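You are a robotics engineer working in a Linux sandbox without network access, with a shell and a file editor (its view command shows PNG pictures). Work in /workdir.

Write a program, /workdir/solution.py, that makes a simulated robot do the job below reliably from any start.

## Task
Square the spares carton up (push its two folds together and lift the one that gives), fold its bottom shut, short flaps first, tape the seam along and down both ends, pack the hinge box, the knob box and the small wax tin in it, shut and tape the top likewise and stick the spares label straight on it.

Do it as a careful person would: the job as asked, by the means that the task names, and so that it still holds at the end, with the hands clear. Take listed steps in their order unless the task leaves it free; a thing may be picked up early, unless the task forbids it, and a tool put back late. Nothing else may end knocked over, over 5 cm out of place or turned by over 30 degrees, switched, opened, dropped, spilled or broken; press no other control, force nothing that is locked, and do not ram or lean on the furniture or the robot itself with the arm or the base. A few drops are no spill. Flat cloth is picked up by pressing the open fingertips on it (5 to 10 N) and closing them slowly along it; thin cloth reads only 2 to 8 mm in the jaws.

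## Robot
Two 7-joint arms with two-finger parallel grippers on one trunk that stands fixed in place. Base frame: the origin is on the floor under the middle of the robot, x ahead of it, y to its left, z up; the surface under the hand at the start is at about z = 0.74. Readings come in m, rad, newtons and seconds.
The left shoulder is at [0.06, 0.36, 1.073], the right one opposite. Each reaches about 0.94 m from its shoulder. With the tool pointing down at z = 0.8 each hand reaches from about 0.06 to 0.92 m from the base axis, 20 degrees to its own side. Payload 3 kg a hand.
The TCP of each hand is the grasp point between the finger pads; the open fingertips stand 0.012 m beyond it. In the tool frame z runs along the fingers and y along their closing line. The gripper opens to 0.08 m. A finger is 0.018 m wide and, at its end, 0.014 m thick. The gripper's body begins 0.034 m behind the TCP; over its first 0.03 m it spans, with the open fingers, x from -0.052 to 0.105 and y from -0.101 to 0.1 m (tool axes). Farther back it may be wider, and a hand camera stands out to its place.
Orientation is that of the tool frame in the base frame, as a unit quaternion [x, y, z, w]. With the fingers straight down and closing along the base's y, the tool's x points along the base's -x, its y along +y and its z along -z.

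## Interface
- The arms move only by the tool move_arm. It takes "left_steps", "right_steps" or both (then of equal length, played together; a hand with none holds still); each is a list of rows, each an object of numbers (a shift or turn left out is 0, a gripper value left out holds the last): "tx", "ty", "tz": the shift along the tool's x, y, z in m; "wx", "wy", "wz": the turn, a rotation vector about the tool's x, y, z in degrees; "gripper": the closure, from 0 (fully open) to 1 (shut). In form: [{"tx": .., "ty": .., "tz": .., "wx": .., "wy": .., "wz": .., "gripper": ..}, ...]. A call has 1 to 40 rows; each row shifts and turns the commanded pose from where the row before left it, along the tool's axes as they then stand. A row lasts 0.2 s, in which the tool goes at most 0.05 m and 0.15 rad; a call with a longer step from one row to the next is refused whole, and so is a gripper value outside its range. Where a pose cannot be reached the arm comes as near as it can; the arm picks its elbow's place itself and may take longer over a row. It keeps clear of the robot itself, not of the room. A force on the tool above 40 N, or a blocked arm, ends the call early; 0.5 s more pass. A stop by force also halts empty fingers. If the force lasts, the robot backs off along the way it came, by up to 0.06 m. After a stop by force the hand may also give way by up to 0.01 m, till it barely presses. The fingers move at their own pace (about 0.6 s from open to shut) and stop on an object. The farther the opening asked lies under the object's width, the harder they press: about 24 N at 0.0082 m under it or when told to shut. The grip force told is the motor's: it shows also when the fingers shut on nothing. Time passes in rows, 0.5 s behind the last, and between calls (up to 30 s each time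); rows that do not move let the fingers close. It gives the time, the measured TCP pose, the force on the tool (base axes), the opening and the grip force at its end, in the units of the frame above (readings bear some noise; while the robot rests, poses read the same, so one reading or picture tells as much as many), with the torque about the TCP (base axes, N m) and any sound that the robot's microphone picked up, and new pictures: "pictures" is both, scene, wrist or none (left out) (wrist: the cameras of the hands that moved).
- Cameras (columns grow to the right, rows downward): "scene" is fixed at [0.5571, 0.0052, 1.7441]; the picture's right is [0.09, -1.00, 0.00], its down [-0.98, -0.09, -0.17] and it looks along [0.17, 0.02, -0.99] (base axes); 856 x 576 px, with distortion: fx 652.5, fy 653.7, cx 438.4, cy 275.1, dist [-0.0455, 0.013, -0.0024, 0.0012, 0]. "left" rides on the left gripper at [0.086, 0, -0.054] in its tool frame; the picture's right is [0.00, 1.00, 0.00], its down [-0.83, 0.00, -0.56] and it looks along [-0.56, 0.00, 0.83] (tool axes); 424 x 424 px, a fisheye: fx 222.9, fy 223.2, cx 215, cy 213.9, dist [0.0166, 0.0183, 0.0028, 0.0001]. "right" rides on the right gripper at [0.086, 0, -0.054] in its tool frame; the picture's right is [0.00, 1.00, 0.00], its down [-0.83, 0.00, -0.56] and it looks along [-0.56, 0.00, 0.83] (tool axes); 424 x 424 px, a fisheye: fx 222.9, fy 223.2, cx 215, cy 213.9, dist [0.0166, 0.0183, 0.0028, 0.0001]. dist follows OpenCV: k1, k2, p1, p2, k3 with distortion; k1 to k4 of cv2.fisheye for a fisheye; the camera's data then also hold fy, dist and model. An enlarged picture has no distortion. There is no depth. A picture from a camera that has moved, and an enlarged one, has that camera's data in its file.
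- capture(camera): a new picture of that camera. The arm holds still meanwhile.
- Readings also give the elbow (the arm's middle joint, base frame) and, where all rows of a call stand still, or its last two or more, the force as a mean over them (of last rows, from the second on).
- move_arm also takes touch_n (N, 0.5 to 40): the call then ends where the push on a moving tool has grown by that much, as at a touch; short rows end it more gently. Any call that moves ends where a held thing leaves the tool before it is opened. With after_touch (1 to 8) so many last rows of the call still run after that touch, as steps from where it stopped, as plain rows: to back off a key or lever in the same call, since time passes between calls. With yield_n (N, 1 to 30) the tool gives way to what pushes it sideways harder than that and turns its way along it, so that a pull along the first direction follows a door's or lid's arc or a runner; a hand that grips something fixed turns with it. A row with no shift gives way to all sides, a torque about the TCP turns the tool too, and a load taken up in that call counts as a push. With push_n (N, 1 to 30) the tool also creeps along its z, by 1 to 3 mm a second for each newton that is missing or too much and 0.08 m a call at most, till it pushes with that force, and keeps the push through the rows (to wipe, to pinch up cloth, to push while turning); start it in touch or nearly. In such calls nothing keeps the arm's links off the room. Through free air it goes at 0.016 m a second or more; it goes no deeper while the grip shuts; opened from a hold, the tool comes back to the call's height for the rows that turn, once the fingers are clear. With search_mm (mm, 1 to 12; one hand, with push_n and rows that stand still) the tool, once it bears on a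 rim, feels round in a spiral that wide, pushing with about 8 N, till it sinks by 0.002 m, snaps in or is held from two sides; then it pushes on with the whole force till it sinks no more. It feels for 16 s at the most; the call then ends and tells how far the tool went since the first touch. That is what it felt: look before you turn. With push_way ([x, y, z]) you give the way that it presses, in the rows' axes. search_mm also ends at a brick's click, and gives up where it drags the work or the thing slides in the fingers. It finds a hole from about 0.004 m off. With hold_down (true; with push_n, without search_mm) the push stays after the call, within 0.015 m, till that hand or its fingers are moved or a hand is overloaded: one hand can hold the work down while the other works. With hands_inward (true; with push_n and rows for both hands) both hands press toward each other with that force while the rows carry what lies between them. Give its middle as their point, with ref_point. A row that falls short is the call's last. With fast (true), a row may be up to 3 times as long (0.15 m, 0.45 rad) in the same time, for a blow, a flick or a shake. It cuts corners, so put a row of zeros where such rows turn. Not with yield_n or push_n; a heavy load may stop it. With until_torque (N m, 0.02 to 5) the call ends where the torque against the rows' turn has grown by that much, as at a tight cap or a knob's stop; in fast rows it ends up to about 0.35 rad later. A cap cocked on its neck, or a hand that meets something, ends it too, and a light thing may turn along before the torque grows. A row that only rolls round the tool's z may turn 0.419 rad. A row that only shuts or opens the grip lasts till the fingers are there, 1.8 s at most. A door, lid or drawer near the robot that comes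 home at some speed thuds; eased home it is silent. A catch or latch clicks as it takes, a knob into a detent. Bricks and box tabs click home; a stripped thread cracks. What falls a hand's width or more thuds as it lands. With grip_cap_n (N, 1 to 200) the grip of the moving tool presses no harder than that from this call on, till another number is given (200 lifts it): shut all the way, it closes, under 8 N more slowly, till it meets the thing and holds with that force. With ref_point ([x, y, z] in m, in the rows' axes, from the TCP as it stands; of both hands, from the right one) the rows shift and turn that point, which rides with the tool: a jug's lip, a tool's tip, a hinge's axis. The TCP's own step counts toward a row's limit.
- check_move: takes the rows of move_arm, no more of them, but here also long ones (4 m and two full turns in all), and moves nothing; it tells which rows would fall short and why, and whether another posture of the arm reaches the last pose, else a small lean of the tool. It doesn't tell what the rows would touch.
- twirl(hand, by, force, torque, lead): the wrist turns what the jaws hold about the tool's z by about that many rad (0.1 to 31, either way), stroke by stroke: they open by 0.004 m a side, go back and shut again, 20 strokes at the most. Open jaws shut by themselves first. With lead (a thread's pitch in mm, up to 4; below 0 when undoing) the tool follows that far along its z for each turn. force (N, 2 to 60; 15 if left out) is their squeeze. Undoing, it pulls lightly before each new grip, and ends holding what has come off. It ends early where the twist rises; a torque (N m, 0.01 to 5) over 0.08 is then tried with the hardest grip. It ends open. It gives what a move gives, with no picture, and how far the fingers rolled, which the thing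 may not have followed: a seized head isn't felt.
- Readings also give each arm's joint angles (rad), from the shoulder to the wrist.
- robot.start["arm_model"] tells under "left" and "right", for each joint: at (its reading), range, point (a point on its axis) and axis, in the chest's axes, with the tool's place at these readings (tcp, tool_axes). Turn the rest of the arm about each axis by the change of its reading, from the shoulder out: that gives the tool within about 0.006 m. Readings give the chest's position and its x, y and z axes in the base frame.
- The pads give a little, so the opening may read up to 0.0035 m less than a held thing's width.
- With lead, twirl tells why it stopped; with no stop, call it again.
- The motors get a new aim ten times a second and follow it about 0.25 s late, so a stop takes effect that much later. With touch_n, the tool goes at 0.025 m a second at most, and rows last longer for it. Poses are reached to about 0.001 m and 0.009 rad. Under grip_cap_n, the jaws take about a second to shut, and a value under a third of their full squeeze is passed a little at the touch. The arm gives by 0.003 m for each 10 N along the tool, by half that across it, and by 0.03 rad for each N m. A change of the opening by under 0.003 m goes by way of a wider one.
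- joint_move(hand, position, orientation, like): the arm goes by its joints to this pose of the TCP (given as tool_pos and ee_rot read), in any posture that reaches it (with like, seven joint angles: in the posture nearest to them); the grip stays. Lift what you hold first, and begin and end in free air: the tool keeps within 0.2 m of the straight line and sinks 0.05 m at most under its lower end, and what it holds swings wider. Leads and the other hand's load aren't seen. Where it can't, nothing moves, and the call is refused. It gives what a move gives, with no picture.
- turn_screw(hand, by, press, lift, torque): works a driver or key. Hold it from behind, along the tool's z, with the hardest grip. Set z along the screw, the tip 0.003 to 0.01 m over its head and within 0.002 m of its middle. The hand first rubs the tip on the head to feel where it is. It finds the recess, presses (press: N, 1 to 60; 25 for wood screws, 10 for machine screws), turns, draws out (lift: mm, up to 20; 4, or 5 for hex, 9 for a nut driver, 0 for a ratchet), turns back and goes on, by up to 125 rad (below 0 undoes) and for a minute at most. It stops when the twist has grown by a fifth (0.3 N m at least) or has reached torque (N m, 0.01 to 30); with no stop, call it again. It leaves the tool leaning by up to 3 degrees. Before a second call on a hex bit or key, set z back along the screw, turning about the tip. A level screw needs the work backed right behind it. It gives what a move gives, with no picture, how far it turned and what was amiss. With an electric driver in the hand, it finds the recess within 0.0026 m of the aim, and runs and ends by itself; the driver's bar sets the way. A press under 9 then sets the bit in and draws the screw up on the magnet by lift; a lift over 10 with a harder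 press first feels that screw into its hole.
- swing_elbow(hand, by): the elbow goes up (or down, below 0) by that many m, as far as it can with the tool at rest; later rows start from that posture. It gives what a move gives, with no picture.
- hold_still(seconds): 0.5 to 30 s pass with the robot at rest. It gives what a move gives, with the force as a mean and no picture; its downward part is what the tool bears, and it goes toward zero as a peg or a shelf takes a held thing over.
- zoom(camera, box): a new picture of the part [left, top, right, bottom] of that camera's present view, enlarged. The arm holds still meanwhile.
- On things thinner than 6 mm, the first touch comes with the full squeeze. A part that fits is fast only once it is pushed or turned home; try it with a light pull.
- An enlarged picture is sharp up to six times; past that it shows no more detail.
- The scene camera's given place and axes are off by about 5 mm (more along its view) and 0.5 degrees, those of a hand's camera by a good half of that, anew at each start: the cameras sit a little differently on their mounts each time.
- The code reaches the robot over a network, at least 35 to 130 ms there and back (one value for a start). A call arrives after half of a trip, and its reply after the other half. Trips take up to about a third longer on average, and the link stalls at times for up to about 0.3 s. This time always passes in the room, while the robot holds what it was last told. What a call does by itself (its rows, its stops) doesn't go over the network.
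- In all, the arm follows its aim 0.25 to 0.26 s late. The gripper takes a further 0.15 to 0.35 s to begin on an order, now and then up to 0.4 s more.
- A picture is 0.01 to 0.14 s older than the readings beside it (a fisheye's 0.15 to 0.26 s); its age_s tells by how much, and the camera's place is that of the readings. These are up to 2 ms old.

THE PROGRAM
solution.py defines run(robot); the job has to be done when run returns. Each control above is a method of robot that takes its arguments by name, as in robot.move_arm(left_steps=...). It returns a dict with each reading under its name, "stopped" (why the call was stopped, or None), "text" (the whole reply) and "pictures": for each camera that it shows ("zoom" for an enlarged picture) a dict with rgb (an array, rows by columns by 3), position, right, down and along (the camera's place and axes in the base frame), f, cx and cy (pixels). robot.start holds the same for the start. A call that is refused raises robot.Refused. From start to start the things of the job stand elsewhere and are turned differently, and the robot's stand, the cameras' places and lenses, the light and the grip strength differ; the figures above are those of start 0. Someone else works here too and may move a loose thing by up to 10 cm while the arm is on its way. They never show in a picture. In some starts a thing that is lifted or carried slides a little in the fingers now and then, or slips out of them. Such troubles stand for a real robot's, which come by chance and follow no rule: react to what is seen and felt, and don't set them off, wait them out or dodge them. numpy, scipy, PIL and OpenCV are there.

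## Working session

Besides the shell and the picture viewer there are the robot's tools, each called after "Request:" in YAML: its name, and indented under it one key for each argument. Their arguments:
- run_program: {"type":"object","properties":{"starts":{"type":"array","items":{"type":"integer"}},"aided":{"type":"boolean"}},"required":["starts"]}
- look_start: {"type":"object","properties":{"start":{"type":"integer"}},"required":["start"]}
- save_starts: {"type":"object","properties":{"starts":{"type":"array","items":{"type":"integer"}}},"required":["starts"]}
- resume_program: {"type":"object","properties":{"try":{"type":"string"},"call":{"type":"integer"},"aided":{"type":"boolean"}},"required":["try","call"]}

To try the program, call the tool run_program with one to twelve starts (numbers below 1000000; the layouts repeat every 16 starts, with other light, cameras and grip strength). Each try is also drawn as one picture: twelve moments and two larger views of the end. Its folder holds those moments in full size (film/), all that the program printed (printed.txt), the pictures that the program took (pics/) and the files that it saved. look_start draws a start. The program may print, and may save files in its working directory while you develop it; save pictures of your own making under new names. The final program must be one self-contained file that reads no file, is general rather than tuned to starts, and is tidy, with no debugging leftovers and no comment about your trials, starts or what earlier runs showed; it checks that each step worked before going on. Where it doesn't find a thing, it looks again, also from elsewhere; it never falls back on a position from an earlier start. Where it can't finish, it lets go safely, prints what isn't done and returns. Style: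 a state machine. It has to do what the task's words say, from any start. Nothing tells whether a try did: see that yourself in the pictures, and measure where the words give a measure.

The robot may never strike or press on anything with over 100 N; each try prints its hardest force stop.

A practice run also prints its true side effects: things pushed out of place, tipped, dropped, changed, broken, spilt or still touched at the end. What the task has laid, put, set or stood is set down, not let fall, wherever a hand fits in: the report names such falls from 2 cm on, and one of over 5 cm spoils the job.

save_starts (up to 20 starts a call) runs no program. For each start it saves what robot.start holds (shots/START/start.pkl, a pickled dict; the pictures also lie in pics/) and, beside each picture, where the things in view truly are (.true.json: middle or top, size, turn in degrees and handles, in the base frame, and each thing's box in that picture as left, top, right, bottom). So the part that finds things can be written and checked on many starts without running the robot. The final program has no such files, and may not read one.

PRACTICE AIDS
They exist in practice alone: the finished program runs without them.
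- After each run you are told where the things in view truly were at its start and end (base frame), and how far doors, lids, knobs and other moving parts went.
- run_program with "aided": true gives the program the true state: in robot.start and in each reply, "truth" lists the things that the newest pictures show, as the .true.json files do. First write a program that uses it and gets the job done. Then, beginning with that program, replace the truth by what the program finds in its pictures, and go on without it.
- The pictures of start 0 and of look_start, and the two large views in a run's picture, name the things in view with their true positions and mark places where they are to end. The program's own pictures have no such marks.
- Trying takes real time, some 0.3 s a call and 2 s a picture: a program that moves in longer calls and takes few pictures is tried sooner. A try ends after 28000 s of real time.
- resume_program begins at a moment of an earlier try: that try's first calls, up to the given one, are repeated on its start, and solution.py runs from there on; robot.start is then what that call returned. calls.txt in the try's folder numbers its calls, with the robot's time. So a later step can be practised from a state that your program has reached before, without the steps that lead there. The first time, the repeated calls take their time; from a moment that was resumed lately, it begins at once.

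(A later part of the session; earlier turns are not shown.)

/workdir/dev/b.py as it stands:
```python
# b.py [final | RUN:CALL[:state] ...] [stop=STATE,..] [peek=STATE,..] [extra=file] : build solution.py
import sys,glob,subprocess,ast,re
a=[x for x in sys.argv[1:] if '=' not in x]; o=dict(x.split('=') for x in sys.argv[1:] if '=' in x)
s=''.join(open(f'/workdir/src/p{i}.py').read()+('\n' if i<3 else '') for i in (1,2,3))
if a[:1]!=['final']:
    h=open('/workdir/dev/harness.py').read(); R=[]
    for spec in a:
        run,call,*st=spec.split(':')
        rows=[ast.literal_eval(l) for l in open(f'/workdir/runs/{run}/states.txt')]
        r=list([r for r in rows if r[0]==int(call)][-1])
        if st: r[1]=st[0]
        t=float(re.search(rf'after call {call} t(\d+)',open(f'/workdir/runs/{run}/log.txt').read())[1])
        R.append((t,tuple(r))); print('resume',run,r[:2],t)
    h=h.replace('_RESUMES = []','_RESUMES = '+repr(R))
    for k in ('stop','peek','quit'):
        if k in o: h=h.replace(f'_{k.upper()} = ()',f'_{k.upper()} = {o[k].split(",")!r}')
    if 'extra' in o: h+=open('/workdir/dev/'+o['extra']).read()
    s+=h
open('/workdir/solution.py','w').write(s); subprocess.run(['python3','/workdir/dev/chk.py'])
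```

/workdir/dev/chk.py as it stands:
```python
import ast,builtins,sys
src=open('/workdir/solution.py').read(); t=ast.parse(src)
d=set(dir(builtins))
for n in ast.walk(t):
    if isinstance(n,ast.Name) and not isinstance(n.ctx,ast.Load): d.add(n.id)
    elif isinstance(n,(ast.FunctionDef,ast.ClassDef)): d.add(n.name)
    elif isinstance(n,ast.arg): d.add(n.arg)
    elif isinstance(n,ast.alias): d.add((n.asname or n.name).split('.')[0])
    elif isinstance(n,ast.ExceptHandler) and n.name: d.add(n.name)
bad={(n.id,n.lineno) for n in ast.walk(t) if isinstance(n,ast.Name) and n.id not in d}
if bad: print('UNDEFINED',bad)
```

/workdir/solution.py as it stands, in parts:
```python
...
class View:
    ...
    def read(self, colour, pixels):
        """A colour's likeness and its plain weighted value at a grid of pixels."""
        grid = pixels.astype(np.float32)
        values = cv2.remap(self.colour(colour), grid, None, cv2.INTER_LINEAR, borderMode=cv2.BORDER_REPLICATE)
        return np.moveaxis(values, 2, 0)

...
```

Request:
resume_program:
  try: "073_start338"
  call: 17
  aided: true

```text
start 338: the program ran to its end; ended at 136 s after 39 calls; force stops 0; side effects: none; picture: runs/075_start338/film.png
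truly, at the start (base frame, m): hinge box middle [0.819, 0.532, 0.755], turned 165.0 degrees; spares carton inside top [0.593, 0.238, 0.823], turned -79.0 degrees; knob box middle [0.64, 0.465, 0.758], turned 95.0 degrees; small wax tin middle [0.909, 0.137, 0.757], turned 179.0 degrees; spares label middle [0.787, -0.238, 0.815], turned -95.0 degrees; spares carton back bottom flap middle [0.576, 0.072, 0.751], turned to 0.0 degrees (shut 90.0, open 0.0); spares carton back wall middle [0.666, 0.089, 0.751], turned to 178.0 degrees (shut 90.0, open 0.0); spares carton left bottom flap middle [0.545, 0.26, 0.748], turned to 0.0 degrees (shut 90.0, open 0.0); spares carton front bottom flap middle [0.547, 0.229, 0.742], turned to 0.0 degrees (shut 90.0, open 0.0); spares carton back top flap middle [0.756, 0.106, 0.751], turned to 0.0 degrees (shut 90.0, open 0.0); red tape gun middle [0.65, -0.315, 0.769], turned 94.0 degrees; spares carton left wall middle [0.631, 0.276, 0.748], turned to 2.0 degrees (shut 90.0, open 0.0); label feeder middle [0.813, -0.24, 0.777], turned -95.0 degrees; spares carton front top flap middle [0.726, 0.263, 0.742], turned to 0.0 degrees (shut 90.0, open 0.0); spares carton left top flap middle [0.717, 0.292, 0.748], turned to 0.0 degrees (shut 90.0, open 0.0)
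truly, at the end (base frame, m): hinge box middle [0.819, 0.532, 0.755], turned 165.0 degrees; spares carton inside top [0.593, 0.238, 0.823], turned -79.0 degrees; knob box middle [0.64, 0.465, 0.758], turned 95.0 degrees; small wax tin middle [0.909, 0.137, 0.757], turned 179.0 degrees; spares label middle [0.787, -0.238, 0.815], turned -95.0 degrees; red tape gun middle [0.649, -0.321, 0.769], turned 94.0 degrees; spares carton left wall middle [0.631, 0.276, 0.748], turned to 2.0 degrees (shut 90.0, open 0.0); spares carton left bottom flap middle [0.545, 0.26, 0.748], turned to 0.0 degrees (shut 90.0, open 0.0); spares carton front bottom flap middle [0.547, 0.229, 0.742], turned to 0.0 degrees (shut 90.0, open 0.0); spares carton left top flap middle [0.717, 0.292, 0.748], turned to 0.0 degrees (shut 90.0, open 0.0); spares carton front top flap middle [0.726, 0.263, 0.742], turned to 0.0 degrees (shut 90.0, open 0.0); label feeder middle [0.813, -0.24, 0.777], turned -95.0 degrees; spares carton back wall middle [0.666, 0.089, 0.751], turned to 178.0 degrees (shut 90.0, open 0.0); spares carton back bottom flap middle [0.576, 0.072, 0.751], turned to 0.0 degrees (shut 90.0, open 0.0); spares carton back top flap middle [0.756, 0.106, 0.751], turned to 0.0 degrees (shut 90.0, open 0.0); spares carton right wall middle [0.672, 0.059, 0.745], turned to 2.0 degrees (shut 90.0, open 0.0)
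truly, parts that move: spares carton back bottom flap turns from 90 (shut) to 0 (open) degrees: 0 at the start, 0 to 0 on the way, 0 at the end; spares carton back wall turns from 90 (shut) to 0 (open) degrees: 178 at the start, 178 to 178 on the way, 178 at the end; spares carton left bottom flap turns from 90 (shut) to 0 (open) degrees: 0 at the start, 0 to 0 on the way, 0 at the end; spares carton front bottom flap turns from 90 (shut) to 0 (open) degrees: 0 at the start, 0 to 0 on the way, 0 at the end; spares carton back top flap turns from 90 (shut) to 0 (open) degrees: 0 at the start, 0 to 0 on the way, 0 at the end; spares carton left wall turns from 90 (shut) to 0 (open) degrees: 2 at the start, 2 to 2 on the way, 2 at the end; spares carton front top flap turns from 90 (shut) to 0 (open) degrees: 0 at the start, 0 to 0 on the way, 0 at the end; spares carton left top flap turns from 90 (shut) to 0 (open) degrees: 0 at the start, 0 to 0 on the way, 0 at the end
Not done: square the carton up, fold the bottom shut, tape the bottom, pack the carton, fold the top shut, tape the top, stick the label on.
```

```bash
cd /workdir; cut -c1-200 runs/075_start338/printed.txt | tail -5; ls runs/075_start338; cut -c1-220 runs/075_start338/log* 2>/dev/null | tail -45; python3 dev/b.py final; python3 -c "import ast;ast.parse(open('solution.py').read())"; python3 -m pyflakes solution.py 2>&1 | head; wc -l solution.py; grep -n "_Dev\|_log\|truth" solution.py | head; cp solution.py dev/solution_076.py; cp -r src dev/src_076; nproc
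```

```text
Not done: square the carton up, fold the bottom shut, tape the bottom, pack the carton, fold the top shut, tape the top, stick the label on.
calls.txt
film
film.png
joints.pkl
log.txt
pics
printed.txt
solution.py
states.txt
truth.pkl
    fit card [ 0.63  -0.23  69.242  3.628] score 0.58 from [ 0.628 -0.227 69.365]
  11 t71 views:867<_views:2006<take_fallen_gun:1488 R[ 0.631 -0.232  0.948] f[-0.6  0.8 -0.5] w80.1
  12 t72 rest:244<views:868<_views:2006 R[ 0.631 -0.232  0.948] f[0.6 0.  0.2] w80.1
    T in[0.593 0.238 0.823] y-79 lw2  gun[ 0.617 -0.263  0.786] y70 t90 abel[ 0.787 -0.238  0.815] y-95 t0
    fit card [ 0.63  -0.23  69.599  3.652] score 0.47 from [ 0.63  -0.23  69.242]
  13 t74 take_fallen_gun:1493<tip_gun_flat:1524<logged:1971 R[ 0.63  -0.23   0.873] f[-0.7 -0.5  0.7] w80.1
  14 t76 take_fallen_gun:1494<tip_gun_flat:1524<logged:1971 R[ 0.63  -0.23   0.828] f[-0.1  0.1  0.4] w80.1
  15 t78 grip:239<take_fallen_gun:1494<tip_gun_flat:1524 R[ 0.63  -0.23   0.828] f[0.9 1.2 0.1] w50.0 g21
  16 t81 tip_gun_flat:1533<logged:1971 R[ 0.629 -0.231  0.948] f[ 0.2 -0.4 -4.2] w50.0
  17 t85 tip_gun_flat:1534<logged:1971 R[ 0.604 -0.391  0.849] f[-0.2  0.2 -4.8] w50.0
  18 t90 tip_gun_flat:1535<logged:1971 R[ 0.605 -0.309  0.814] f[ 0.6  0.  -3.9] w50.0
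  19 t92 grip:239<tip_gun_flat:1537<logged:1971 R[ 0.605 -0.309  0.814] f[ 0.3  0.4 -0.9] w80.0
    T   gun[ 0.57  -0.337  0.783] y6 t28 abel[ 0.787 -0.238  0.815] y-95 t0
  20 t95 tip_gun_flat:1538<logged:1971 R[ 0.605 -0.272  0.841] f[ 0.3 -0.7  0.3] w80.0
    T   gun[ 0.572 -0.344  0.769] y7 t0 abel[ 0.787 -0.238  0.815] y-95 t0
  21 t98 tip_gun_flat:1539<logged:1971 R[ 0.604 -0.392  1.009] f[-0.3 -0.2  0. ] w80.0
    T   gun[ 0.572 -0.344  0.769] y7 t0 abel[ 0.787 -0.238  0.815] y-95 t0
  22 t100 lift_elbow:256<tip_gun_flat:1540<logged:1971 JM [-0.1  0.1 -0.   2.2  0.1  0.9 -0.1] -> [ 0.   0.1 -0.1  2.2  0.   0.9 -0.1]
STATE take_stock after call 22 t100 upright
  23 t102 views:867<_views:2006<table_views:875 L[0.61  0.26  1.128] f[ 0.1 -0.1  0.1] w79.7 R[ 0.61  -0.261  1.129] f[-0.9  0.4 -0.1] w80.0
  24 t103 rest:244<views:868<_views:2006 L[0.61  0.26  1.128] f[0.4 0.  0.1] w79.7 R[ 0.61  -0.261  1.128] f[-0.2  0.4  0.2] w80.0
    T in[0.593 0.238 0.823] y-79 lw2  gun[ 0.572 -0.344  0.769] y7 t0 abel[ 0.787 -0.238  0.815] y-95 t0
    fit red [ 0.569 -0.345  8.541  0.74 ] score 0.89 from [ 0.569 -0.342 10.   ]
STATE return_gun after call 24 t103 upright
  25 t106 stand_by:1116<return_gun:1575<logged:1971 L[0.55  0.361 1.1  ] f[-0.5  0.1 -0.2] w79.7 R[ 0.549 -0.301  1.099] f[-0.3  0.4 -1.1] w80.0
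  26 t109 views:867<_views:2006<close_in:905 R[ 0.536 -0.367  0.903] f[-1.2 -0.1 -0.7] w80.0
  27 t110 rest:244<views:868<_views:2006 R[ 0.536 -0.367  0.903] f[ 0.   0.4 -0.1] w80.0
    T in[0.593 0.238 0.823] y-79 lw2  gun[ 0.572 -0.344  0.769] y7 t0 abel[ 0.787 -0.238  0.815] y-95 t0
    fit red [ 0.578 -0.342  7.462  0.74 ] score 0.53 from [ 0.569 -0.345  8.541]
    fit red [ 0.578 -0.342  7.467  0.74 ] score 0.53 from [ 0.578 -0.342 10.   ]
  28 t112 pick_up:976<return_gun:1576<logged:1971 R[ 0.545 -0.362  0.833] f[-0.1  0.  -0.6] w43.6
  29 t114 pick_up:977<return_gun:1576<logged:1971 R[ 0.543 -0.362  0.783] f[0.4 0.4 0.7] w43.6
  30 t116 grip:239<pick_up:979<return_gun:1576 R[ 0.543 -0.362  0.783] f[-0.4 -0.5  1.2] w21.9 g21
  31 t118 pick_up:984<return_gun:1576<logged:1971 R[ 0.544 -0.361  0.843] f[ 0.4 -0.3 -4.1] w21.9
  32 t120 return_gun:1578<logged:1971 R[ 0.544 -0.363  0.903] f[ 0.4  0.5 -3.7] w21.9
  33 t125 set_down:1001<return_gun:1579<logged:1971 R[ 0.668 -0.35   0.806] f[ 0.2  0.1 -4.4] w21.9
  34 t126 feel:264<set_down:1002<return_gun:1579 R[ 0.668 -0.351  0.783] f[-0.3  0.2 -4. ] w21.9 TOUCH 3 (
  35 t128 feel:264<set_down:1002<return_gun:1579 R[ 0.668 -0.351  0.783] f[-0.8 -0.9 -2.6] w21.9 g21 TOUCH 1 (
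  36 t129 grip:239<release:995<set_down:1003 R[ 0.668 -0.351  0.783] f[-0.8  0.   0.2] w38.0
  37 t131 set_down:1005<return_gun:1579<logged:1971 R[ 0.667 -0.352  0.873] f[0.7 0.2 0.1] w38.0
STATE take_stock after call 37 t131 upright
  38 t135 views:867<_views:2006<table_views:875 L[0.61  0.259 1.127] f[-0.1 -0.5  0. ] w79.7 R[ 0.61  -0.259  1.128] f[-0.2 -0.2  0.5] w38.0
  39 t136 rest:244<views:868<_views:2006 L[0.61  0.26  1.127] f[ 0.1 -0.6 -0.4] w79.7 R[ 0.61  -0.259  1.127] f[-0.3  0.2 -0.1] w38.0
    T in[0.593 0.238 0.823] y-79 lw2  gun[ 0.649 -0.321  0.769] y94 t0 abel[ 0.787 -0.238  0.815] y-95 t0
    fit red [ 0.648 -0.322 94.375  0.74 ] score 0.89 from [ 0.65  -0.315 94.   ]
python3.13: No module named pyflakes
1865 solution.py
2
```

Request:
run_program:
  starts: [348,349,350,351,352,353,354,355,356,357]

```text
start 348: the program ran to its end; ended at 899 s after 392 calls; force stops 0; side effects: none; picture: runs/076_start348/film.png
truly, at the start (base frame, m): spares carton middle [0.7, 0.1, 0.742], turned -90.0 degrees; hinge box middle [0.693, 0.389, 0.755], turned 103.0 degrees; spares carton inside top [0.655, 0.1, 0.823], turned -90.0 degrees; knob box middle [0.89, 0.248, 0.758], turned -3.0 degrees; small wax tin middle [0.846, 0.375, 0.757], turned -157.0 degrees; spares label middle [0.815, -0.3, 0.815], turned -90.0 degrees; spares carton left bottom flap middle [0.613, 0.13, 0.748], turned to 0.0 degrees (shut 90.0, open 0.0); spares carton front bottom flap middle [0.609, 0.1, 0.742], turned to 0.0 degrees (shut 90.0, open 0.0); spares carton left wall middle [0.7, 0.13, 0.748], turned to 2.0 degrees (shut 90.0, open 0.0); spares carton left top flap middle [0.787, 0.13, 0.748], turned to 0.0 degrees (shut 90.0, open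 0.0); spares carton back bottom flap middle [0.609, -0.06, 0.751], turned to 0.0 degrees (shut 90.0, open 0.0); spares carton front top flap middle [0.791, 0.1, 0.742], turned to 0.0 degrees (shut 90.0, open 0.0); spares carton right bottom flap middle [0.613, -0.09, 0.745], turned to -0.0 degrees (shut 90.0, open 0.0); spares carton back wall middle [0.7, -0.06, 0.751], turned to 178.0 degrees (shut 90.0, open 0.0); spares carton right wall middle [0.7, -0.09, 0.745], turned to 2.0 degrees (shut 90.0, open 0.0)
truly, at the end (base frame, m): spares carton middle [0.643, -0.084, 0.792], turned -179.0 degrees; small wax tin middle [0.596, 0.276, 0.768], turned 116.0 degrees; spares label middle [0.643, -0.043, 0.845], turned -89.0 degrees; red tape gun middle [0.635, -0.367, 0.769], turned 85.0 degrees; spares carton front top flap middle [0.642, -0.043, 0.843], turned to 90.2 degrees (shut 90.0, open 0.0); spares carton right top flap middle [0.568, -0.002, 0.839], turned to 89.9 degrees (shut 90.0, open 0.0); spares carton right wall middle [0.527, -0.004, 0.792], turned to 87.6 degrees (shut 90.0, open 0.0); spares carton back top flap middle [0.635, 0.039, 0.843], turned to 90.0 degrees (shut 90.0, open 0.0); spares carton back wall middle [0.635, 0.079, 0.792], turned to 92.4 degrees (shut 90.0, open 0.0); label feeder middle [0.841, -0.3, 0.777], turned -90.0 degrees
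truly, parts that move: spares carton left bottom flap turns from 90 (shut) to 0 (open) degrees: 0 at the start, 0 to 127.9 on the way, 89.7 at the end; spares carton front bottom flap turns from 90 (shut) to 0 (open) degrees: 0 at the start, -9.8 to 90.3 on the way, 90 at the end; spares carton left wall turns from 90 (shut) to 0 (open) degrees: 2 at the start, 2 to 135 on the way, 87.6 at the end; spares carton left top flap turns from 90 (shut) to 0 (open) degrees: 0 at the start, -1.4 to 127.4 on the way, 89.9 at the end; spares carton back bottom flap turns from 90 (shut) to 0 (open) degrees: 0 at the start, -62.4 to 90.3 on the way, 90 at the end; spares carton front top flap turns from 90 (shut) to 0 (open) degrees: 0 at the start, -10.5 to 90.3 on the way, 90.2 at the end; spares carton right bottom flap turns from 90 (shut) to 0 (open) degrees: -0 at the start, -0 to 125.9 on the way, 89.7 at the end; spares carton back wall turns from 90 (shut) to 0 (open) degrees: 178 at the start, 45 to 178 on the way, 92.4 at the end
clear_space: the fingers came down on something by the knob box
pack: the arm stopped in row 21 (left hand): the held thing left the tool; the commanded pose is now the measured one
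The carton is packed, shut and labelled.

start 349: the program ran to its end; ended at 883 s after 379 calls; force stops 0; side effects: none; picture: runs/076_start349/film.png
truly, at the start (base frame, m): spares carton middle [0.715, 0.018, 0.742], turned -80.0 degrees; hinge box middle [0.905, 0.263, 0.755], turned 88.0 degrees; spares carton inside top [0.671, 0.01, 0.823], turned -80.0 degrees; knob box middle [0.677, 0.206, 0.758], turned 35.0 degrees; small wax tin middle [0.604, 0.35, 0.757], turned -154.0 degrees; spares label middle [0.812, -0.402, 0.815], turned -99.0 degrees; spares carton back bottom flap middle [0.654, -0.155, 0.751], turned to 0.0 degrees (shut 90.0, open 0.0); spares carton right bottom flap middle [0.663, -0.184, 0.745], turned to -0.0 degrees (shut 90.0, open 0.0); spares carton back wall middle [0.743, -0.139, 0.751], turned to 178.0 degrees (shut 90.0, open 0.0); spares carton right wall middle [0.749, -0.169, 0.745], turned to 2.0 degrees (shut 90.0, open 0.0); spares carton left bottom flap middle [0.623, 0.032, 0.748], turned to 0.0 degrees (shut 90.0, open 0.0); spares carton front bottom flap middle [0.625, 0.002, 0.742], turned to 0.0 degrees (shut 90.0, open 0.0); red tape gun middle [0.663, -0.483, 0.769], turned 89.0 degrees; spares carton left wall middle [0.709, 0.048, 0.748], turned to 2.0 degrees (shut 90.0, open 0.0); spares carton back top flap middle [0.833, -0.122, 0.751], turned to 0.0 degrees (shut 90.0, open 0.0); spares carton right top flap middle [0.835, -0.153, 0.745], turned to -0.0 degrees (shut 90.0, open 0.0)
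truly, at the end (base frame, m): spares carton middle [0.645, -0.129, 0.792], turned -179.0 degrees; spares label middle [0.632, -0.087, 0.845], turned -89.0 degrees; red tape gun middle [0.662, -0.473, 0.769], turned 90.0 degrees; spares carton back top flap middle [0.637, -0.006, 0.843], turned to 90.0 degrees (shut 90.0, open 0.0); spares carton front top flap middle [0.644, -0.088, 0.843], turned to 90.2 degrees (shut 90.0, open 0.0); spares carton back wall middle [0.636, 0.035, 0.792], turned to 92.4 degrees (shut 90.0, open 0.0); spares carton right top flap middle [0.569, -0.046, 0.839], turned to 89.9 degrees (shut 90.0, open 0.0); label feeder middle [0.837, -0.406, 0.777], turned -99.0 degrees; spares carton left top flap middle [0.712, -0.048, 0.839], turned to 89.9 degrees (shut 90.0, open 0.0)
truly, parts that move: spares carton back bottom flap turns from 90 (shut) to 0 (open) degrees: 0 at the start, -63.5 to 90.3 on the way, 90 at the end; spares carton right bottom flap turns from 90 (shut) to 0 (open) degrees: -0 at the start, -0 to 125.2 on the way, 89.7 at the end; spares carton back wall turns from 90 (shut) to 0 (open) degrees: 178 at the start, 45 to 178 on the way, 92.4 at the end; spares carton right wall turns from 90 (shut) to 0 (open) degrees: 2 at the start, 2 to 135 on the way, 87.6 at the end; spares carton left bottom flap turns from 90 (shut) to 0 (open) degrees: 0 at the start, 0 to 128 on the way, 89.7 at the end; spares carton front bottom flap turns from 90 (shut) to 0 (open) degrees: 0 at the start, -10 to 90.3 on the way, 90 at the end; spares carton left wall turns from 90 (shut) to 0 (open) degrees: 2 at the start, 2 to 135 on the way, 87.6 at the end; spares carton back top flap turns from 90 (shut) to 0 (open) degrees: 0 at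 the start, -60.7 to 90.3 on the way, 90 at the end
The carton is packed, shut and labelled.

start 350: the program ran to its end; ended at 867 s after 376 calls; force stops 0; side effects: none; picture: runs/076_start350/film.png
truly, at the start (base frame, m): spares carton middle [0.698, 0.131, 0.742], turned -101.0 degrees; hinge box middle [0.669, 0.382, 0.755], turned 75.0 degrees; spares carton inside top [0.654, 0.139, 0.823], turned -101.0 degrees; knob box middle [0.576, 0.357, 0.758], turned -91.0 degrees; small wax tin middle [0.812, 0.394, 0.757], turned 65.0 degrees; spares label middle [0.891, -0.256, 0.815], turned -121.0 degrees; spares carton back bottom flap middle [0.578, -0.009, 0.751], turned to 0.0 degrees (shut 90.0, open 0.0); spares carton back wall middle [0.668, -0.026, 0.751], turned to 178.0 degrees (shut 90.0, open 0.0); spares carton back top flap middle [0.758, -0.043, 0.751], turned to 0.0 degrees (shut 90.0, open 0.0); spares carton front bottom flap middle [0.608, 0.148, 0.742], turned to 0.0 degrees (shut 90.0, open 0.0); spares carton left bottom flap middle [0.618, 0.177, 0.748], turned to 0.0 degrees (shut 90.0, open 0.0); spares carton left wall middle [0.704, 0.161, 0.748], turned to 2.0 degrees (shut 90.0, open 0.0); spares carton front top flap middle [0.788, 0.114, 0.742], turned to 0.0 degrees (shut 90.0, open 0.0); spares carton left top flap middle [0.789, 0.144, 0.748], turned to 0.0 degrees (shut 90.0, open 0.0); red tape gun middle [0.714, -0.323, 0.769], turned 79.0 degrees
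truly, at the end (base frame, m): spares carton middle [0.645, -0.037, 0.792], turned -180.0 degrees; spares label middle [0.643, 0.003, 0.845], turned -90.0 degrees; spares carton front top flap middle [0.645, 0.003, 0.843], turned to 90.2 degrees (shut 90.0, open 0.0); red tape gun middle [0.711, -0.323, 0.769], turned 81.0 degrees; spares carton right top flap middle [0.57, 0.046, 0.839], turned to 89.9 degrees (shut 90.0, open 0.0); spares carton left top flap middle [0.713, 0.043, 0.839], turned to 89.9 degrees (shut 90.0, open 0.0); spares carton right wall middle [0.529, 0.044, 0.792], turned to 87.6 degrees (shut 90.0, open 0.0); spares carton back top flap middle [0.638, 0.085, 0.843], turned to 90.0 degrees (shut 90.0, open 0.0); spares carton back wall middle [0.638, 0.126, 0.792], turned to 92.4 degrees (shut 90.0, open 0.0)
truly, parts that move: spares carton back bottom flap turns from 90 (shut) to 0 (open) degrees: 0 at the start, -61.2 to 90.3 on the way, 90 at the end; spares carton back wall turns from 90 (shut) to 0 (open) degrees: 178 at the start, 45 to 178 on the way, 92.4 at the end; spares carton back top flap turns from 90 (shut) to 0 (open) degrees: 0 at the start, -61.5 to 90.3 on the way, 90 at the end; spares carton front bottom flap turns from 90 (shut) to 0 (open) degrees: 0 at the start, -9.5 to 90.3 on the way, 90 at the end; spares carton left bottom flap turns from 90 (shut) to 0 (open) degrees: 0 at the start, 0 to 126.6 on the way, 89.7 at the end; spares carton left wall turns from 90 (shut) to 0 (open) degrees: 2 at the start, 2 to 135 on the way, 87.6 at the end; spares carton front top flap turns from 90 (shut) to 0 (open) degrees: 0 at the start, -10.3 to 90.3 on the way, 90.2 at the end; spares carton left top flap turns from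 90 (shut) to 0 (open) degrees: 0 at the start, -1.2 to 127.8 on the way, 89.9 at the end
clear_space: the fingers missed the hinge box
The carton is packed, shut and labelled.

start 351: the program ran to its end; ended at 1187 s after 491 calls; force stops 0; side effects: none; picture: runs/076_start351/film.png
truly, at the start (base frame, m): spares carton middle [0.682, -0.07, 0.742], turned -108.0 degrees; hinge box middle [0.73, 0.247, 0.755], turned 7.0 degrees; spares carton inside top [0.64, -0.056, 0.823], turned -108.0 degrees; knob box middle [0.79, 0.15, 0.758], turned -137.0 degrees; small wax tin middle [0.868, 0.044, 0.757], turned 0.0 degrees; spares label middle [0.875, -0.364, 0.815], turned -91.0 degrees; spares carton right bottom flap middle [0.541, -0.224, 0.745], turned to -0.0 degrees (shut 90.0, open 0.0); spares carton back bottom flap middle [0.546, -0.194, 0.751], turned to 0.0 degrees (shut 90.0, open 0.0); spares carton right wall middle [0.624, -0.251, 0.745], turned to 2.0 degrees (shut 90.0, open 0.0); spares carton back wall middle [0.633, -0.222, 0.751], turned to 178.0 degrees (shut 90.0, open 0.0); spares carton right top flap middle [0.707, -0.277, 0.745], turned to -0.0 degrees (shut 90.0, open 0.0); spares carton back top flap middle [0.72, -0.25, 0.751], turned to 0.0 degrees (shut 90.0, open 0.0); spares carton front bottom flap middle [0.595, -0.042, 0.742], turned to 0.0 degrees (shut 90.0, open 0.0); spares carton left bottom flap middle [0.608, -0.014, 0.748], turned to 0.0 degrees (shut 90.0, open 0.0); red tape gun middle [0.728, -0.516, 0.769], turned 100.0 degrees; spares carton left wall middle [0.692, -0.041, 0.748], turned to 2.0 degrees (shut 90.0, open 0.0)
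truly, at the end (base frame, m): spares carton middle [0.64, -0.134, 0.792], turned -180.0 degrees; spares label middle [0.641, -0.095, 0.845], turned -90.0 degrees; red tape gun middle [0.72, -0.499, 0.769], turned 102.0 degrees; spares carton front top flap middle [0.64, -0.093, 0.843], turned to 90.2 degrees (shut 90.0, open 0.0); spares carton back top flap middle [0.635, -0.011, 0.843], turned to 90.0 degrees (shut 90.0, open 0.0); spares carton back wall middle [0.635, 0.03, 0.792], turned to 91.9 degrees (shut 90.0, open 0.0); spares carton right top flap middle [0.567, -0.051, 0.839], turned to 89.9 degrees (shut 90.0, open 0.0); spares carton left top flap middle [0.709, -0.053, 0.839], turned to 89.9 degrees (shut 90.0, open 0.0)
truly, parts that move: spares carton right bottom flap turns from 90 (shut) to 0 (open) degrees: -0 at the start, -0 to 125.4 on the way, 89.7 at the end; spares carton back bottom flap turns from 90 (shut) to 0 (open) degrees: 0 at the start, -62 to 90.3 on the way, 90 at the end; spares carton right wall turns from 90 (shut) to 0 (open) degrees: 2 at the start, 2 to 135 on the way, 88.1 at the end; spares carton back wall turns from 90 (shut) to 0 (open) degrees: 178 at the start, 45 to 178 on the way, 91.9 at the end; spares carton right top flap turns from 90 (shut) to 0 (open) degrees: -0 at the start, -0 to 127 on the way, 89.9 at the end; spares carton back top flap turns from 90 (shut) to 0 (open) degrees: 0 at the start, -60 to 90.3 on the way, 90 at the end; spares carton front bottom flap turns from 90 (shut) to 0 (open) degrees: 0 at the start, -9.2 to 90.3 on the way, 90 at the end; spares carton left bottom flap turns from 90 (shut) to 0 (open) degrees: 0 at the start, 0 to 124.6 on the way, 89.7 at the end
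tape_near_end: the tape tore
tape_near_end: the tape tore
The carton is packed, shut and labelled.

start 352: the program ran to its end; ended at 940 s after 410 calls; force stops 0; side effects: none; picture: runs/076_start352/film.png
truly, at the start (base frame, m): spares carton middle [0.72, 0.141, 0.742], turned -107.0 degrees; hinge box middle [0.613, 0.335, 0.755], turned 121.0 degrees; spares carton inside top [0.677, 0.153, 0.823], turned -107.0 degrees; knob box middle [0.754, 0.341, 0.758], turned 162.0 degrees; small wax tin middle [0.837, -0.102, 0.757], turned 72.0 degrees; spares label middle [0.828, -0.288, 0.815], turned -80.0 degrees; spares carton left bottom flap middle [0.645, 0.195, 0.748], turned to 0.0 degrees (shut 90.0, open 0.0); spares carton front bottom flap middle [0.632, 0.167, 0.742], turned to 0.0 degrees (shut 90.0, open 0.0); spares carton left wall middle [0.728, 0.169, 0.748], turned to 2.0 degrees (shut 90.0, open 0.0); red tape gun middle [0.639, -0.333, 0.769], turned 92.0 degrees; spares carton back bottom flap middle [0.586, 0.014, 0.751], turned to 0.0 degrees (shut 90.0, open 0.0); spares carton right bottom flap middle [0.582, -0.016, 0.745], turned to -0.0 degrees (shut 90.0, open 0.0); spares carton back wall middle [0.674, -0.013, 0.751], turned to 178.0 degrees (shut 90.0, open 0.0); label feeder middle [0.854, -0.284, 0.777], turned -80.0 degrees; spares carton left top flap middle [0.812, 0.144, 0.748], turned to 0.0 degrees (shut 90.0, open 0.0); spares carton back top flap middle [0.761, -0.039, 0.751], turned to 0.0 degrees (shut 90.0, open 0.0)
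truly, at the end (base frame, m): spares carton middle [0.641, -0.033, 0.792], turned 180.0 degrees; spares label middle [0.643, 0.01, 0.845], turned -89.0 degrees; red tape gun middle [0.635, -0.327, 0.769], turned 94.0 degrees; spares carton front top flap middle [0.641, 0.008, 0.843], turned to 90.2 degrees (shut 90.0, open 0.0); spares carton right top flap middle [0.567, 0.051, 0.839], turned to 89.9 degrees (shut 90.0, open 0.0); spares carton right wall middle [0.526, 0.049, 0.792], turned to 87.6 degrees (shut 90.0, open 0.0); spares carton back top flap middle [0.635, 0.09, 0.843], turned to 90.0 degrees (shut 90.0, open 0.0); spares carton back wall middle [0.635, 0.131, 0.792], turned to 92.4 degrees (shut 90.0, open 0.0); label feeder middle [0.854, -0.284, 0.777], turned -80.0 degrees
truly, parts that move: spares carton left bottom flap turns from 90 (shut) to 0 (open) degrees: 0 at the start, 0 to 126.8 on the way, 89.7 at the end; spares carton front bottom flap turns from 90 (shut) to 0 (open) degrees: 0 at the start, -8.7 to 90.3 on the way, 90 at the end; spares carton left wall turns from 90 (shut) to 0 (open) degrees: 2 at the start, 2 to 135 on the way, 87.6 at the end; spares carton back bottom flap turns from 90 (shut) to 0 (open) degrees: 0 at the start, -61.7 to 90.3 on the way, 90 at the end; spares carton right bottom flap turns from 90 (shut) to 0 (open) degrees: -0 at the start, -0 to 124.6 on the way, 89.7 at the end; spares carton back wall turns from 90 (shut) to 0 (open) degrees: 178 at the start, 45 to 178 on the way, 92.4 at the end; spares carton left top flap turns from 90 (shut) to 0 (open) degrees: 0 at the start, -1.4 to 128.9 on the way, 89.9 at the end; spares carton back top flap turns from 90 (shut) to 0 (open) degrees: 0 at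 the start, -61.3 to 90.3 on the way, 90 at the end
fold_front_flap: the front flap did not stay folded
The carton is packed, shut and labelled.

start 353: the program ran to its end; ended at 962 s after 414 calls; force stops 0; side effects: none; picture: runs/076_start353/film.png
truly, at the start (base frame, m): spares carton middle [0.695, -0.113, 0.742], turned -73.0 degrees; hinge box middle [0.743, 0.159, 0.755], turned 119.0 degrees; spares carton inside top [0.653, -0.126, 0.823], turned -73.0 degrees; knob box middle [0.575, 0.068, 0.758], turned 6.0 degrees; small wax tin middle [0.898, 0.132, 0.757], turned -172.0 degrees; spares label middle [0.885, -0.467, 0.815], turned -94.0 degrees; spares carton front bottom flap middle [0.608, -0.14, 0.742], turned to 0.0 degrees (shut 90.0, open 0.0); spares carton left bottom flap middle [0.603, -0.11, 0.748], turned to 0.0 degrees (shut 90.0, open 0.0); spares carton back bottom flap middle [0.656, -0.293, 0.751], turned to 0.0 degrees (shut 90.0, open 0.0); spares carton right bottom flap middle [0.669, -0.32, 0.745], turned to -0.0 degrees (shut 90.0, open 0.0); spares carton left wall middle [0.686, -0.084, 0.748], turned to 2.0 degrees (shut 90.0, open 0.0); spares carton left top flap middle [0.77, -0.058, 0.748], turned to 0.0 degrees (shut 90.0, open 0.0); spares carton back wall middle [0.743, -0.265, 0.751], turned to 178.0 degrees (shut 90.0, open 0.0)
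truly, at the end (base frame, m): spares carton middle [0.645, -0.13, 0.792], turned -180.0 degrees; spares label middle [0.645, -0.088, 0.845], turned -90.0 degrees; red tape gun middle [0.665, -0.531, 0.769], turned 65.0 degrees; spares carton back top flap middle [0.639, -0.007, 0.843], turned to 90.1 degrees (shut 90.0, open 0.0); spares carton front top flap middle [0.645, -0.089, 0.843], turned to 90.2 degrees (shut 90.0, open 0.0); spares carton back wall middle [0.639, 0.034, 0.792], turned to 92.0 degrees (shut 90.0, open 0.0); spares carton right top flap middle [0.571, -0.047, 0.839], turned to 89.9 degrees (shut 90.0, open 0.0); spares carton left top flap middle [0.713, -0.048, 0.839], turned to 89.9 degrees (shut 90.0, open 0.0)
truly, parts that move: spares carton front bottom flap turns from 90 (shut) to 0 (open) degrees: 0 at the start, -9.4 to 90.3 on the way, 90 at the end; spares carton left bottom flap turns from 90 (shut) to 0 (open) degrees: 0 at the start, 0 to 128.2 on the way, 89.7 at the end; spares carton back bottom flap turns from 90 (shut) to 0 (open) degrees: 0 at the start, -63.1 to 90.3 on the way, 90 at the end; spares carton right bottom flap turns from 90 (shut) to 0 (open) degrees: -0 at the start, -0 to 127.4 on the way, 89.7 at the end; spares carton left wall turns from 90 (shut) to 0 (open) degrees: 2 at the start, 2 to 135 on the way, 88 at the end; spares carton left top flap turns from 90 (shut) to 0 (open) degrees: 0 at the start, -1.4 to 125.6 on the way, 89.9 at the end; spares carton back wall turns from 90 (shut) to 0 (open) degrees: 178 at the start, 45 to 178 on the way, 92 at the end; spares carton right wall turns from 90 (shut) to 0 (open) degrees: 2 at the start, 2 to 135 on the way, 88 at the end
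clear_space: the fingers missed the knob box
The carton is packed, shut and labelled.

start 354: the program ran to its end; ended at 976 s after 428 calls; force stops 0; side effects: none; picture: runs/076_start354/film.png
truly, at the start (base frame, m): hinge box middle [0.819, 0.532, 0.755], turned 165.0 degrees; spares carton inside top [0.593, 0.238, 0.823], turned -79.0 degrees; knob box middle [0.64, 0.465, 0.758], turned 95.0 degrees; small wax tin middle [0.909, 0.137, 0.757], turned 179.0 degrees; spares label middle [0.787, -0.238, 0.815], turned -95.0 degrees; spares carton left bottom flap middle [0.545, 0.26, 0.748], turned to 0.0 degrees (shut 90.0, open 0.0); spares carton left wall middle [0.631, 0.276, 0.748], turned to 2.0 degrees (shut 90.0, open 0.0); spares carton front bottom flap middle [0.547, 0.229, 0.742], turned to 0.0 degrees (shut 90.0, open 0.0); spares carton back bottom flap middle [0.576, 0.072, 0.751], turned to 0.0 degrees (shut 90.0, open 0.0); spares carton left top flap middle [0.717, 0.292, 0.748], turned to 0.0 degrees (shut 90.0, open 0.0); spares carton back wall middle [0.666, 0.089, 0.751], turned to 178.0 degrees (shut 90.0, open 0.0); spares carton front top flap middle [0.726, 0.263, 0.742], turned to 0.0 degrees (shut 90.0, open 0.0); spares carton back top flap middle [0.756, 0.106, 0.751], turned to 0.0 degrees (shut 90.0, open 0.0); red tape gun middle [0.65, -0.315, 0.769], turned 94.0 degrees; label feeder middle [0.813, -0.24, 0.777], turned -95.0 degrees
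truly, at the end (base frame, m): spares carton middle [0.648, -0.008, 0.792], turned -178.0 degrees; spares label middle [0.64, 0.033, 0.845], turned -88.0 degrees; red tape gun middle [0.643, -0.317, 0.769], turned 98.0 degrees; spares carton front top flap middle [0.646, 0.033, 0.843], turned to 90.2 degrees (shut 90.0, open 0.0); spares carton right top flap middle [0.573, 0.071, 0.839], turned to 89.9 degrees (shut 90.0, open 0.0); label feeder middle [0.812, -0.24, 0.777], turned -95.0 degrees; spares carton right wall middle [0.532, 0.069, 0.792], turned to 89.7 degrees (shut 90.0, open 0.0); spares carton left top flap middle [0.715, 0.077, 0.839], turned to 89.9 degrees (shut 90.0, open 0.0); spares carton back top flap middle [0.642, 0.115, 0.843], turned to 90.0 degrees (shut 90.0, open 0.0); spares carton back wall middle [0.64, 0.156, 0.792], turned to 90.3 degrees (shut 90.0, open 0.0)
truly, parts that move: spares carton left bottom flap turns from 90 (shut) to 0 (open) degrees: 0 at the start, 0 to 127.7 on the way, 89.7 at the end; spares carton left wall turns from 90 (shut) to 0 (open) degrees: 2 at the start, 2 to 135 on the way, 89.7 at the end; spares carton front bottom flap turns from 90 (shut) to 0 (open) degrees: 0 at the start, -10 to 90.3 on the way, 90 at the end; spares carton back bottom flap turns from 90 (shut) to 0 (open) degrees: 0 at the start, -63 to 90.3 on the way, 90 at the end; spares carton left top flap turns from 90 (shut) to 0 (open) degrees: 0 at the start, -1.4 to 125.6 on the way, 89.9 at the end; spares carton back wall turns from 90 (shut) to 0 (open) degrees: 178 at the start, 45 to 178 on the way, 90.3 at the end; spares carton front top flap turns from 90 (shut) to 0 (open) degrees: 0 at the start, -9.8 to 90.3 on the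 way, 90.2 at the end; spares carton back top flap turns from 90 (shut) to 0 (open) degrees: 0 at the start, -62 to 90.3 on the way, 90 at the end
pack: the arm stopped in row 7 (left hand): the held thing left the tool; the commanded pose is now the measured one
pack: the fingers missed the small wax tin
The carton is packed, shut and labelled.

start 355: the program ran to its end; ended at 863 s after 364 calls; force stops 0; side effects: none; picture: runs/076_start355/film.png
truly, at the start (base frame, m): spares carton middle [0.7, 0.0, 0.742], turned -90.0 degrees; hinge box middle [0.779, 0.282, 0.755], turned 172.0 degrees; spares carton inside top [0.655, 0.0, 0.823], turned -90.0 degrees; knob box middle [0.597, 0.29, 0.758], turned -70.0 degrees; small wax tin middle [0.757, 0.182, 0.757], turned 26.0 degrees; spares label middle [0.815, -0.4, 0.815], turned -90.0 degrees; spares carton back bottom flap middle [0.609, -0.16, 0.751], turned to 0.0 degrees (shut 90.0, open 0.0); spares carton back wall middle [0.7, -0.16, 0.751], turned to 178.0 degrees (shut 90.0, open 0.0); spares carton front bottom flap middle [0.609, 0.0, 0.742], turned to 0.0 degrees (shut 90.0, open 0.0); spares carton left bottom flap middle [0.613, 0.03, 0.748], turned to 0.0 degrees (shut 90.0, open 0.0); spares carton back top flap middle [0.791, -0.16, 0.751], turned to 0.0 degrees (shut 90.0, open 0.0); spares carton left wall middle [0.7, 0.03, 0.748], turned to 2.0 degrees (shut 90.0, open 0.0); spares carton front top flap middle [0.791, 0.0, 0.742], turned to 0.0 degrees (shut 90.0, open 0.0); spares carton left top flap middle [0.787, 0.03, 0.748], turned to 0.0 degrees (shut 90.0, open 0.0); red tape gun middle [0.635, -0.466, 0.769], turned 82.0 degrees; label feeder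 middle [0.841, -0.4, 0.777], turned -90.0 degrees
truly, at the end (base frame, m): spares carton middle [0.643, -0.131, 0.792], turned -180.0 degrees; spares label middle [0.643, -0.09, 0.845], turned -89.0 degrees; red tape gun middle [0.631, -0.459, 0.769], turned 84.0 degrees; spares carton back top flap middle [0.636, -0.008, 0.843], turned to 90.0 degrees (shut 90.0, open 0.0); spares carton front top flap middle [0.643, -0.09, 0.843], turned to 90.2 degrees (shut 90.0, open 0.0); spares carton back wall middle [0.636, 0.033, 0.792], turned to 92.4 degrees (shut 90.0, open 0.0); spares carton right top flap middle [0.568, -0.047, 0.839], turned to 89.9 degrees (shut 90.0, open 0.0); label feeder middle [0.841, -0.4, 0.777], turned -90.0 degrees; spares carton left top flap middle [0.71, -0.05, 0.839], turned to 89.9 degrees (shut 90.0, open 0.0)
truly, parts that move: spares carton back bottom flap turns from 90 (shut) to 0 (open) degrees: 0 at the start, -61.6 to 90.3 on the way, 90 at the end; spares carton back wall turns from 90 (shut) to 0 (open) degrees: 178 at the start, 45 to 178 on the way, 92.4 at the end; spares carton front bottom flap turns from 90 (shut) to 0 (open) degrees: 0 at the start, -9.3 to 90.3 on the way, 90 at the end; spares carton left bottom flap turns from 90 (shut) to 0 (open) degrees: 0 at the start, 0 to 126.4 on the way, 89.7 at the end; spares carton back top flap turns from 90 (shut) to 0 (open) degrees: 0 at the start, -60.9 to 90.3 on the way, 90 at the end; spares carton left wall turns from 90 (shut) to 0 (open) degrees: 2 at the start, 2 to 135 on the way, 87.6 at the end; spares carton front top flap turns from 90 (shut) to 0 (open) degrees: 0 at the start, -10.3 to 90.3 on the way, 90.2 at the end; spares carton left top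 flap turns from 90 (shut) to 0 (open) degrees: 0 at the start, -1.5 to 127.1 on the way, 89.9 at the end
The carton is packed, shut and labelled.

start 356: the program ran to its end; ended at 950 s after 412 calls; force stops 0; side effects: none; picture: runs/076_start356/film.png
truly, at the start (base frame, m): hinge box middle [0.773, 0.31, 0.755], turned 36.0 degrees; spares carton inside top [0.681, 0.123, 0.823], turned -102.0 degrees; knob box middle [0.664, 0.305, 0.758], turned 88.0 degrees; small wax tin middle [0.919, 0.23, 0.757], turned 129.0 degrees; spares label middle [0.844, -0.282, 0.815], turned -99.0 degrees; spares carton right bottom flap middle [0.6, -0.054, 0.745], turned to -0.0 degrees (shut 90.0, open 0.0); spares carton back bottom flap middle [0.602, -0.024, 0.751], turned to 0.0 degrees (shut 90.0, open 0.0); spares carton right wall middle [0.685, -0.073, 0.745], turned to 2.0 degrees (shut 90.0, open 0.0); spares carton back wall middle [0.691, -0.043, 0.751], turned to 178.0 degrees (shut 90.0, open 0.0); spares carton left bottom flap middle [0.646, 0.161, 0.748], turned to 0.0 degrees (shut 90.0, open 0.0); red tape gun middle [0.696, -0.385, 0.769], turned 80.0 degrees; spares carton front bottom flap middle [0.636, 0.133, 0.742], turned to 0.0 degrees (shut 90.0, open 0.0); spares carton right top flap middle [0.77, -0.091, 0.745], turned to -0.0 degrees (shut 90.0, open 0.0); spares carton back top flap middle [0.781, -0.062, 0.751], turned to 0.0 degrees (shut 90.0, open 0.0); spares carton left wall middle [0.731, 0.143, 0.748], turned to 2.0 degrees (shut 90.0, open 0.0)
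truly, at the end (base frame, m): spares carton middle [0.642, -0.082, 0.792], turned 179.0 degrees; spares label middle [0.65, -0.042, 0.845], turned -91.0 degrees; red tape gun middle [0.691, -0.377, 0.769], turned 82.0 degrees; spares carton front top flap middle [0.643, -0.041, 0.843], turned to 90.2 degrees (shut 90.0, open 0.0); spares carton right top flap middle [0.569, 0.002, 0.839], turned to 89.9 degrees (shut 90.0, open 0.0); spares carton back top flap middle [0.637, 0.041, 0.843], turned to 90.1 degrees (shut 90.0, open 0.0); spares carton back wall middle [0.637, 0.081, 0.792], turned to 92.4 degrees (shut 90.0, open 0.0); spares carton left top flap middle [0.711, -0.003, 0.839], turned to 89.9 degrees (shut 90.0, open 0.0); spares carton right wall middle [0.528, 0.001, 0.792], turned to 87.6 degrees (shut 90.0, open 0.0)
truly, parts that move: spares carton right bottom flap turns from 90 (shut) to 0 (open) degrees: -0 at the start, -0 to 126.7 on the way, 89.7 at the end; spares carton back bottom flap turns from 90 (shut) to 0 (open) degrees: 0 at the start, -62.2 to 90.3 on the way, 90 at the end; spares carton right wall turns from 90 (shut) to 0 (open) degrees: 2 at the start, 2 to 135 on the way, 87.6 at the end; spares carton back wall turns from 90 (shut) to 0 (open) degrees: 178 at the start, 45 to 178 on the way, 92.4 at the end; spares carton left bottom flap turns from 90 (shut) to 0 (open) degrees: 0 at the start, 0 to 124.7 on the way, 89.7 at the end; spares carton front bottom flap turns from 90 (shut) to 0 (open) degrees: 0 at the start, -9.5 to 90.3 on the way, 90 at the end; spares carton right top flap turns from 90 (shut) to 0 (open) degrees: -0 at the start, -0 to 127.3 on the way, 89.9 at the end; spares carton back top flap turns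 from 90 (shut) to 0 (open) degrees: 0 at the start, -61.5 to 90.3 on the way, 90.1 at the end
pack: the fingers missed the knob box
The carton is packed, shut and labelled.

start 357: the program ran to its end; ended at 952 s after 412 calls; force stops 0; side effects: none; picture: runs/076_start357/film.png
truly, at the start (base frame, m): spares carton middle [0.691, 0.095, 0.742], turned -83.0 degrees; hinge box middle [0.897, 0.145, 0.755], turned -113.0 degrees; spares carton inside top [0.647, 0.089, 0.823], turned -83.0 degrees; knob box middle [0.699, 0.306, 0.758], turned 179.0 degrees; small wax tin middle [0.914, 0.37, 0.757], turned 154.0 degrees; spares label middle [0.84, -0.263, 0.815], turned -113.0 degrees; spares carton back bottom flap middle [0.62, -0.076, 0.751], turned to 0.0 degrees (shut 90.0, open 0.0); spares carton back wall middle [0.711, -0.064, 0.751], turned to 178.0 degrees (shut 90.0, open 0.0); spares carton back top flap middle [0.802, -0.053, 0.751], turned to 0.0 degrees (shut 90.0, open 0.0); red tape gun middle [0.65, -0.374, 0.769], turned 78.0 degrees; spares carton front bottom flap middle [0.6, 0.083, 0.742], turned to 0.0 degrees (shut 90.0, open 0.0); label feeder middle [0.864, -0.273, 0.777], turned -113.0 degrees; spares carton left bottom flap middle [0.601, 0.113, 0.748], turned to 0.0 degrees (shut 90.0, open 0.0); spares carton left wall middle [0.687, 0.124, 0.748], turned to 2.0 degrees (shut 90.0, open 0.0); spares carton front top flap middle [0.782, 0.106, 0.742], turned to 0.0 degrees (shut 90.0, open 0.0); spares carton left top flap middle [0.774, 0.135, 0.748], turned to 0.0 degrees (shut 90.0, open 0.0)
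truly, at the end (base frame, m): spares carton middle [0.644, -0.083, 0.792], turned -179.0 degrees; spares label middle [0.639, -0.044, 0.845], turned -89.0 degrees; red tape gun middle [0.654, -0.362, 0.769], turned 80.0 degrees; spares carton front top flap middle [0.644, -0.043, 0.843], turned to 90.2 degrees (shut 90.0, open 0.0); spares carton right top flap middle [0.569, -0.001, 0.839], turned to 89.9 degrees (shut 90.0, open 0.0); spares carton left top flap middle [0.711, -0.002, 0.839], turned to 89.9 degrees (shut 90.0, open 0.0); spares carton right wall middle [0.528, -0.003, 0.792], turned to 87.6 degrees (shut 90.0, open 0.0); spares carton back top flap middle [0.637, 0.039, 0.843], turned to 90.0 degrees (shut 90.0, open 0.0); spares carton back wall middle [0.636, 0.08, 0.792], turned to 92.4 degrees (shut 90.0, open 0.0)
truly, parts that move: spares carton back bottom flap turns from 90 (shut) to 0 (open) degrees: 0 at the start, -60.3 to 90.3 on the way, 90 at the end; spares carton back wall turns from 90 (shut) to 0 (open) degrees: 178 at the start, 45 to 178 on the way, 92.4 at the end; spares carton back top flap turns from 90 (shut) to 0 (open) degrees: 0 at the start, -62 to 90.3 on the way, 90 at the end; spares carton front bottom flap turns from 90 (shut) to 0 (open) degrees: 0 at the start, -9.9 to 90.3 on the way, 90 at the end; spares carton left bottom flap turns from 90 (shut) to 0 (open) degrees: 0 at the start, 0 to 127.1 on the way, 89.7 at the end; spares carton left wall turns from 90 (shut) to 0 (open) degrees: 2 at the start, 2 to 135 on the way, 87.6 at the end; spares carton front top flap turns from 90 (shut) to 0 (open) degrees: 0 at the start, -9.8 to 90.3 on the way, 90.2 at the end; spares carton left top flap turns from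 90 (shut) to 0 (open) degrees: 0 at the start, -1.4 to 125.2 on the way, 89.9 at the end
pack: the fingers came down on something by the knob box
The carton is packed, shut and labelled.
```

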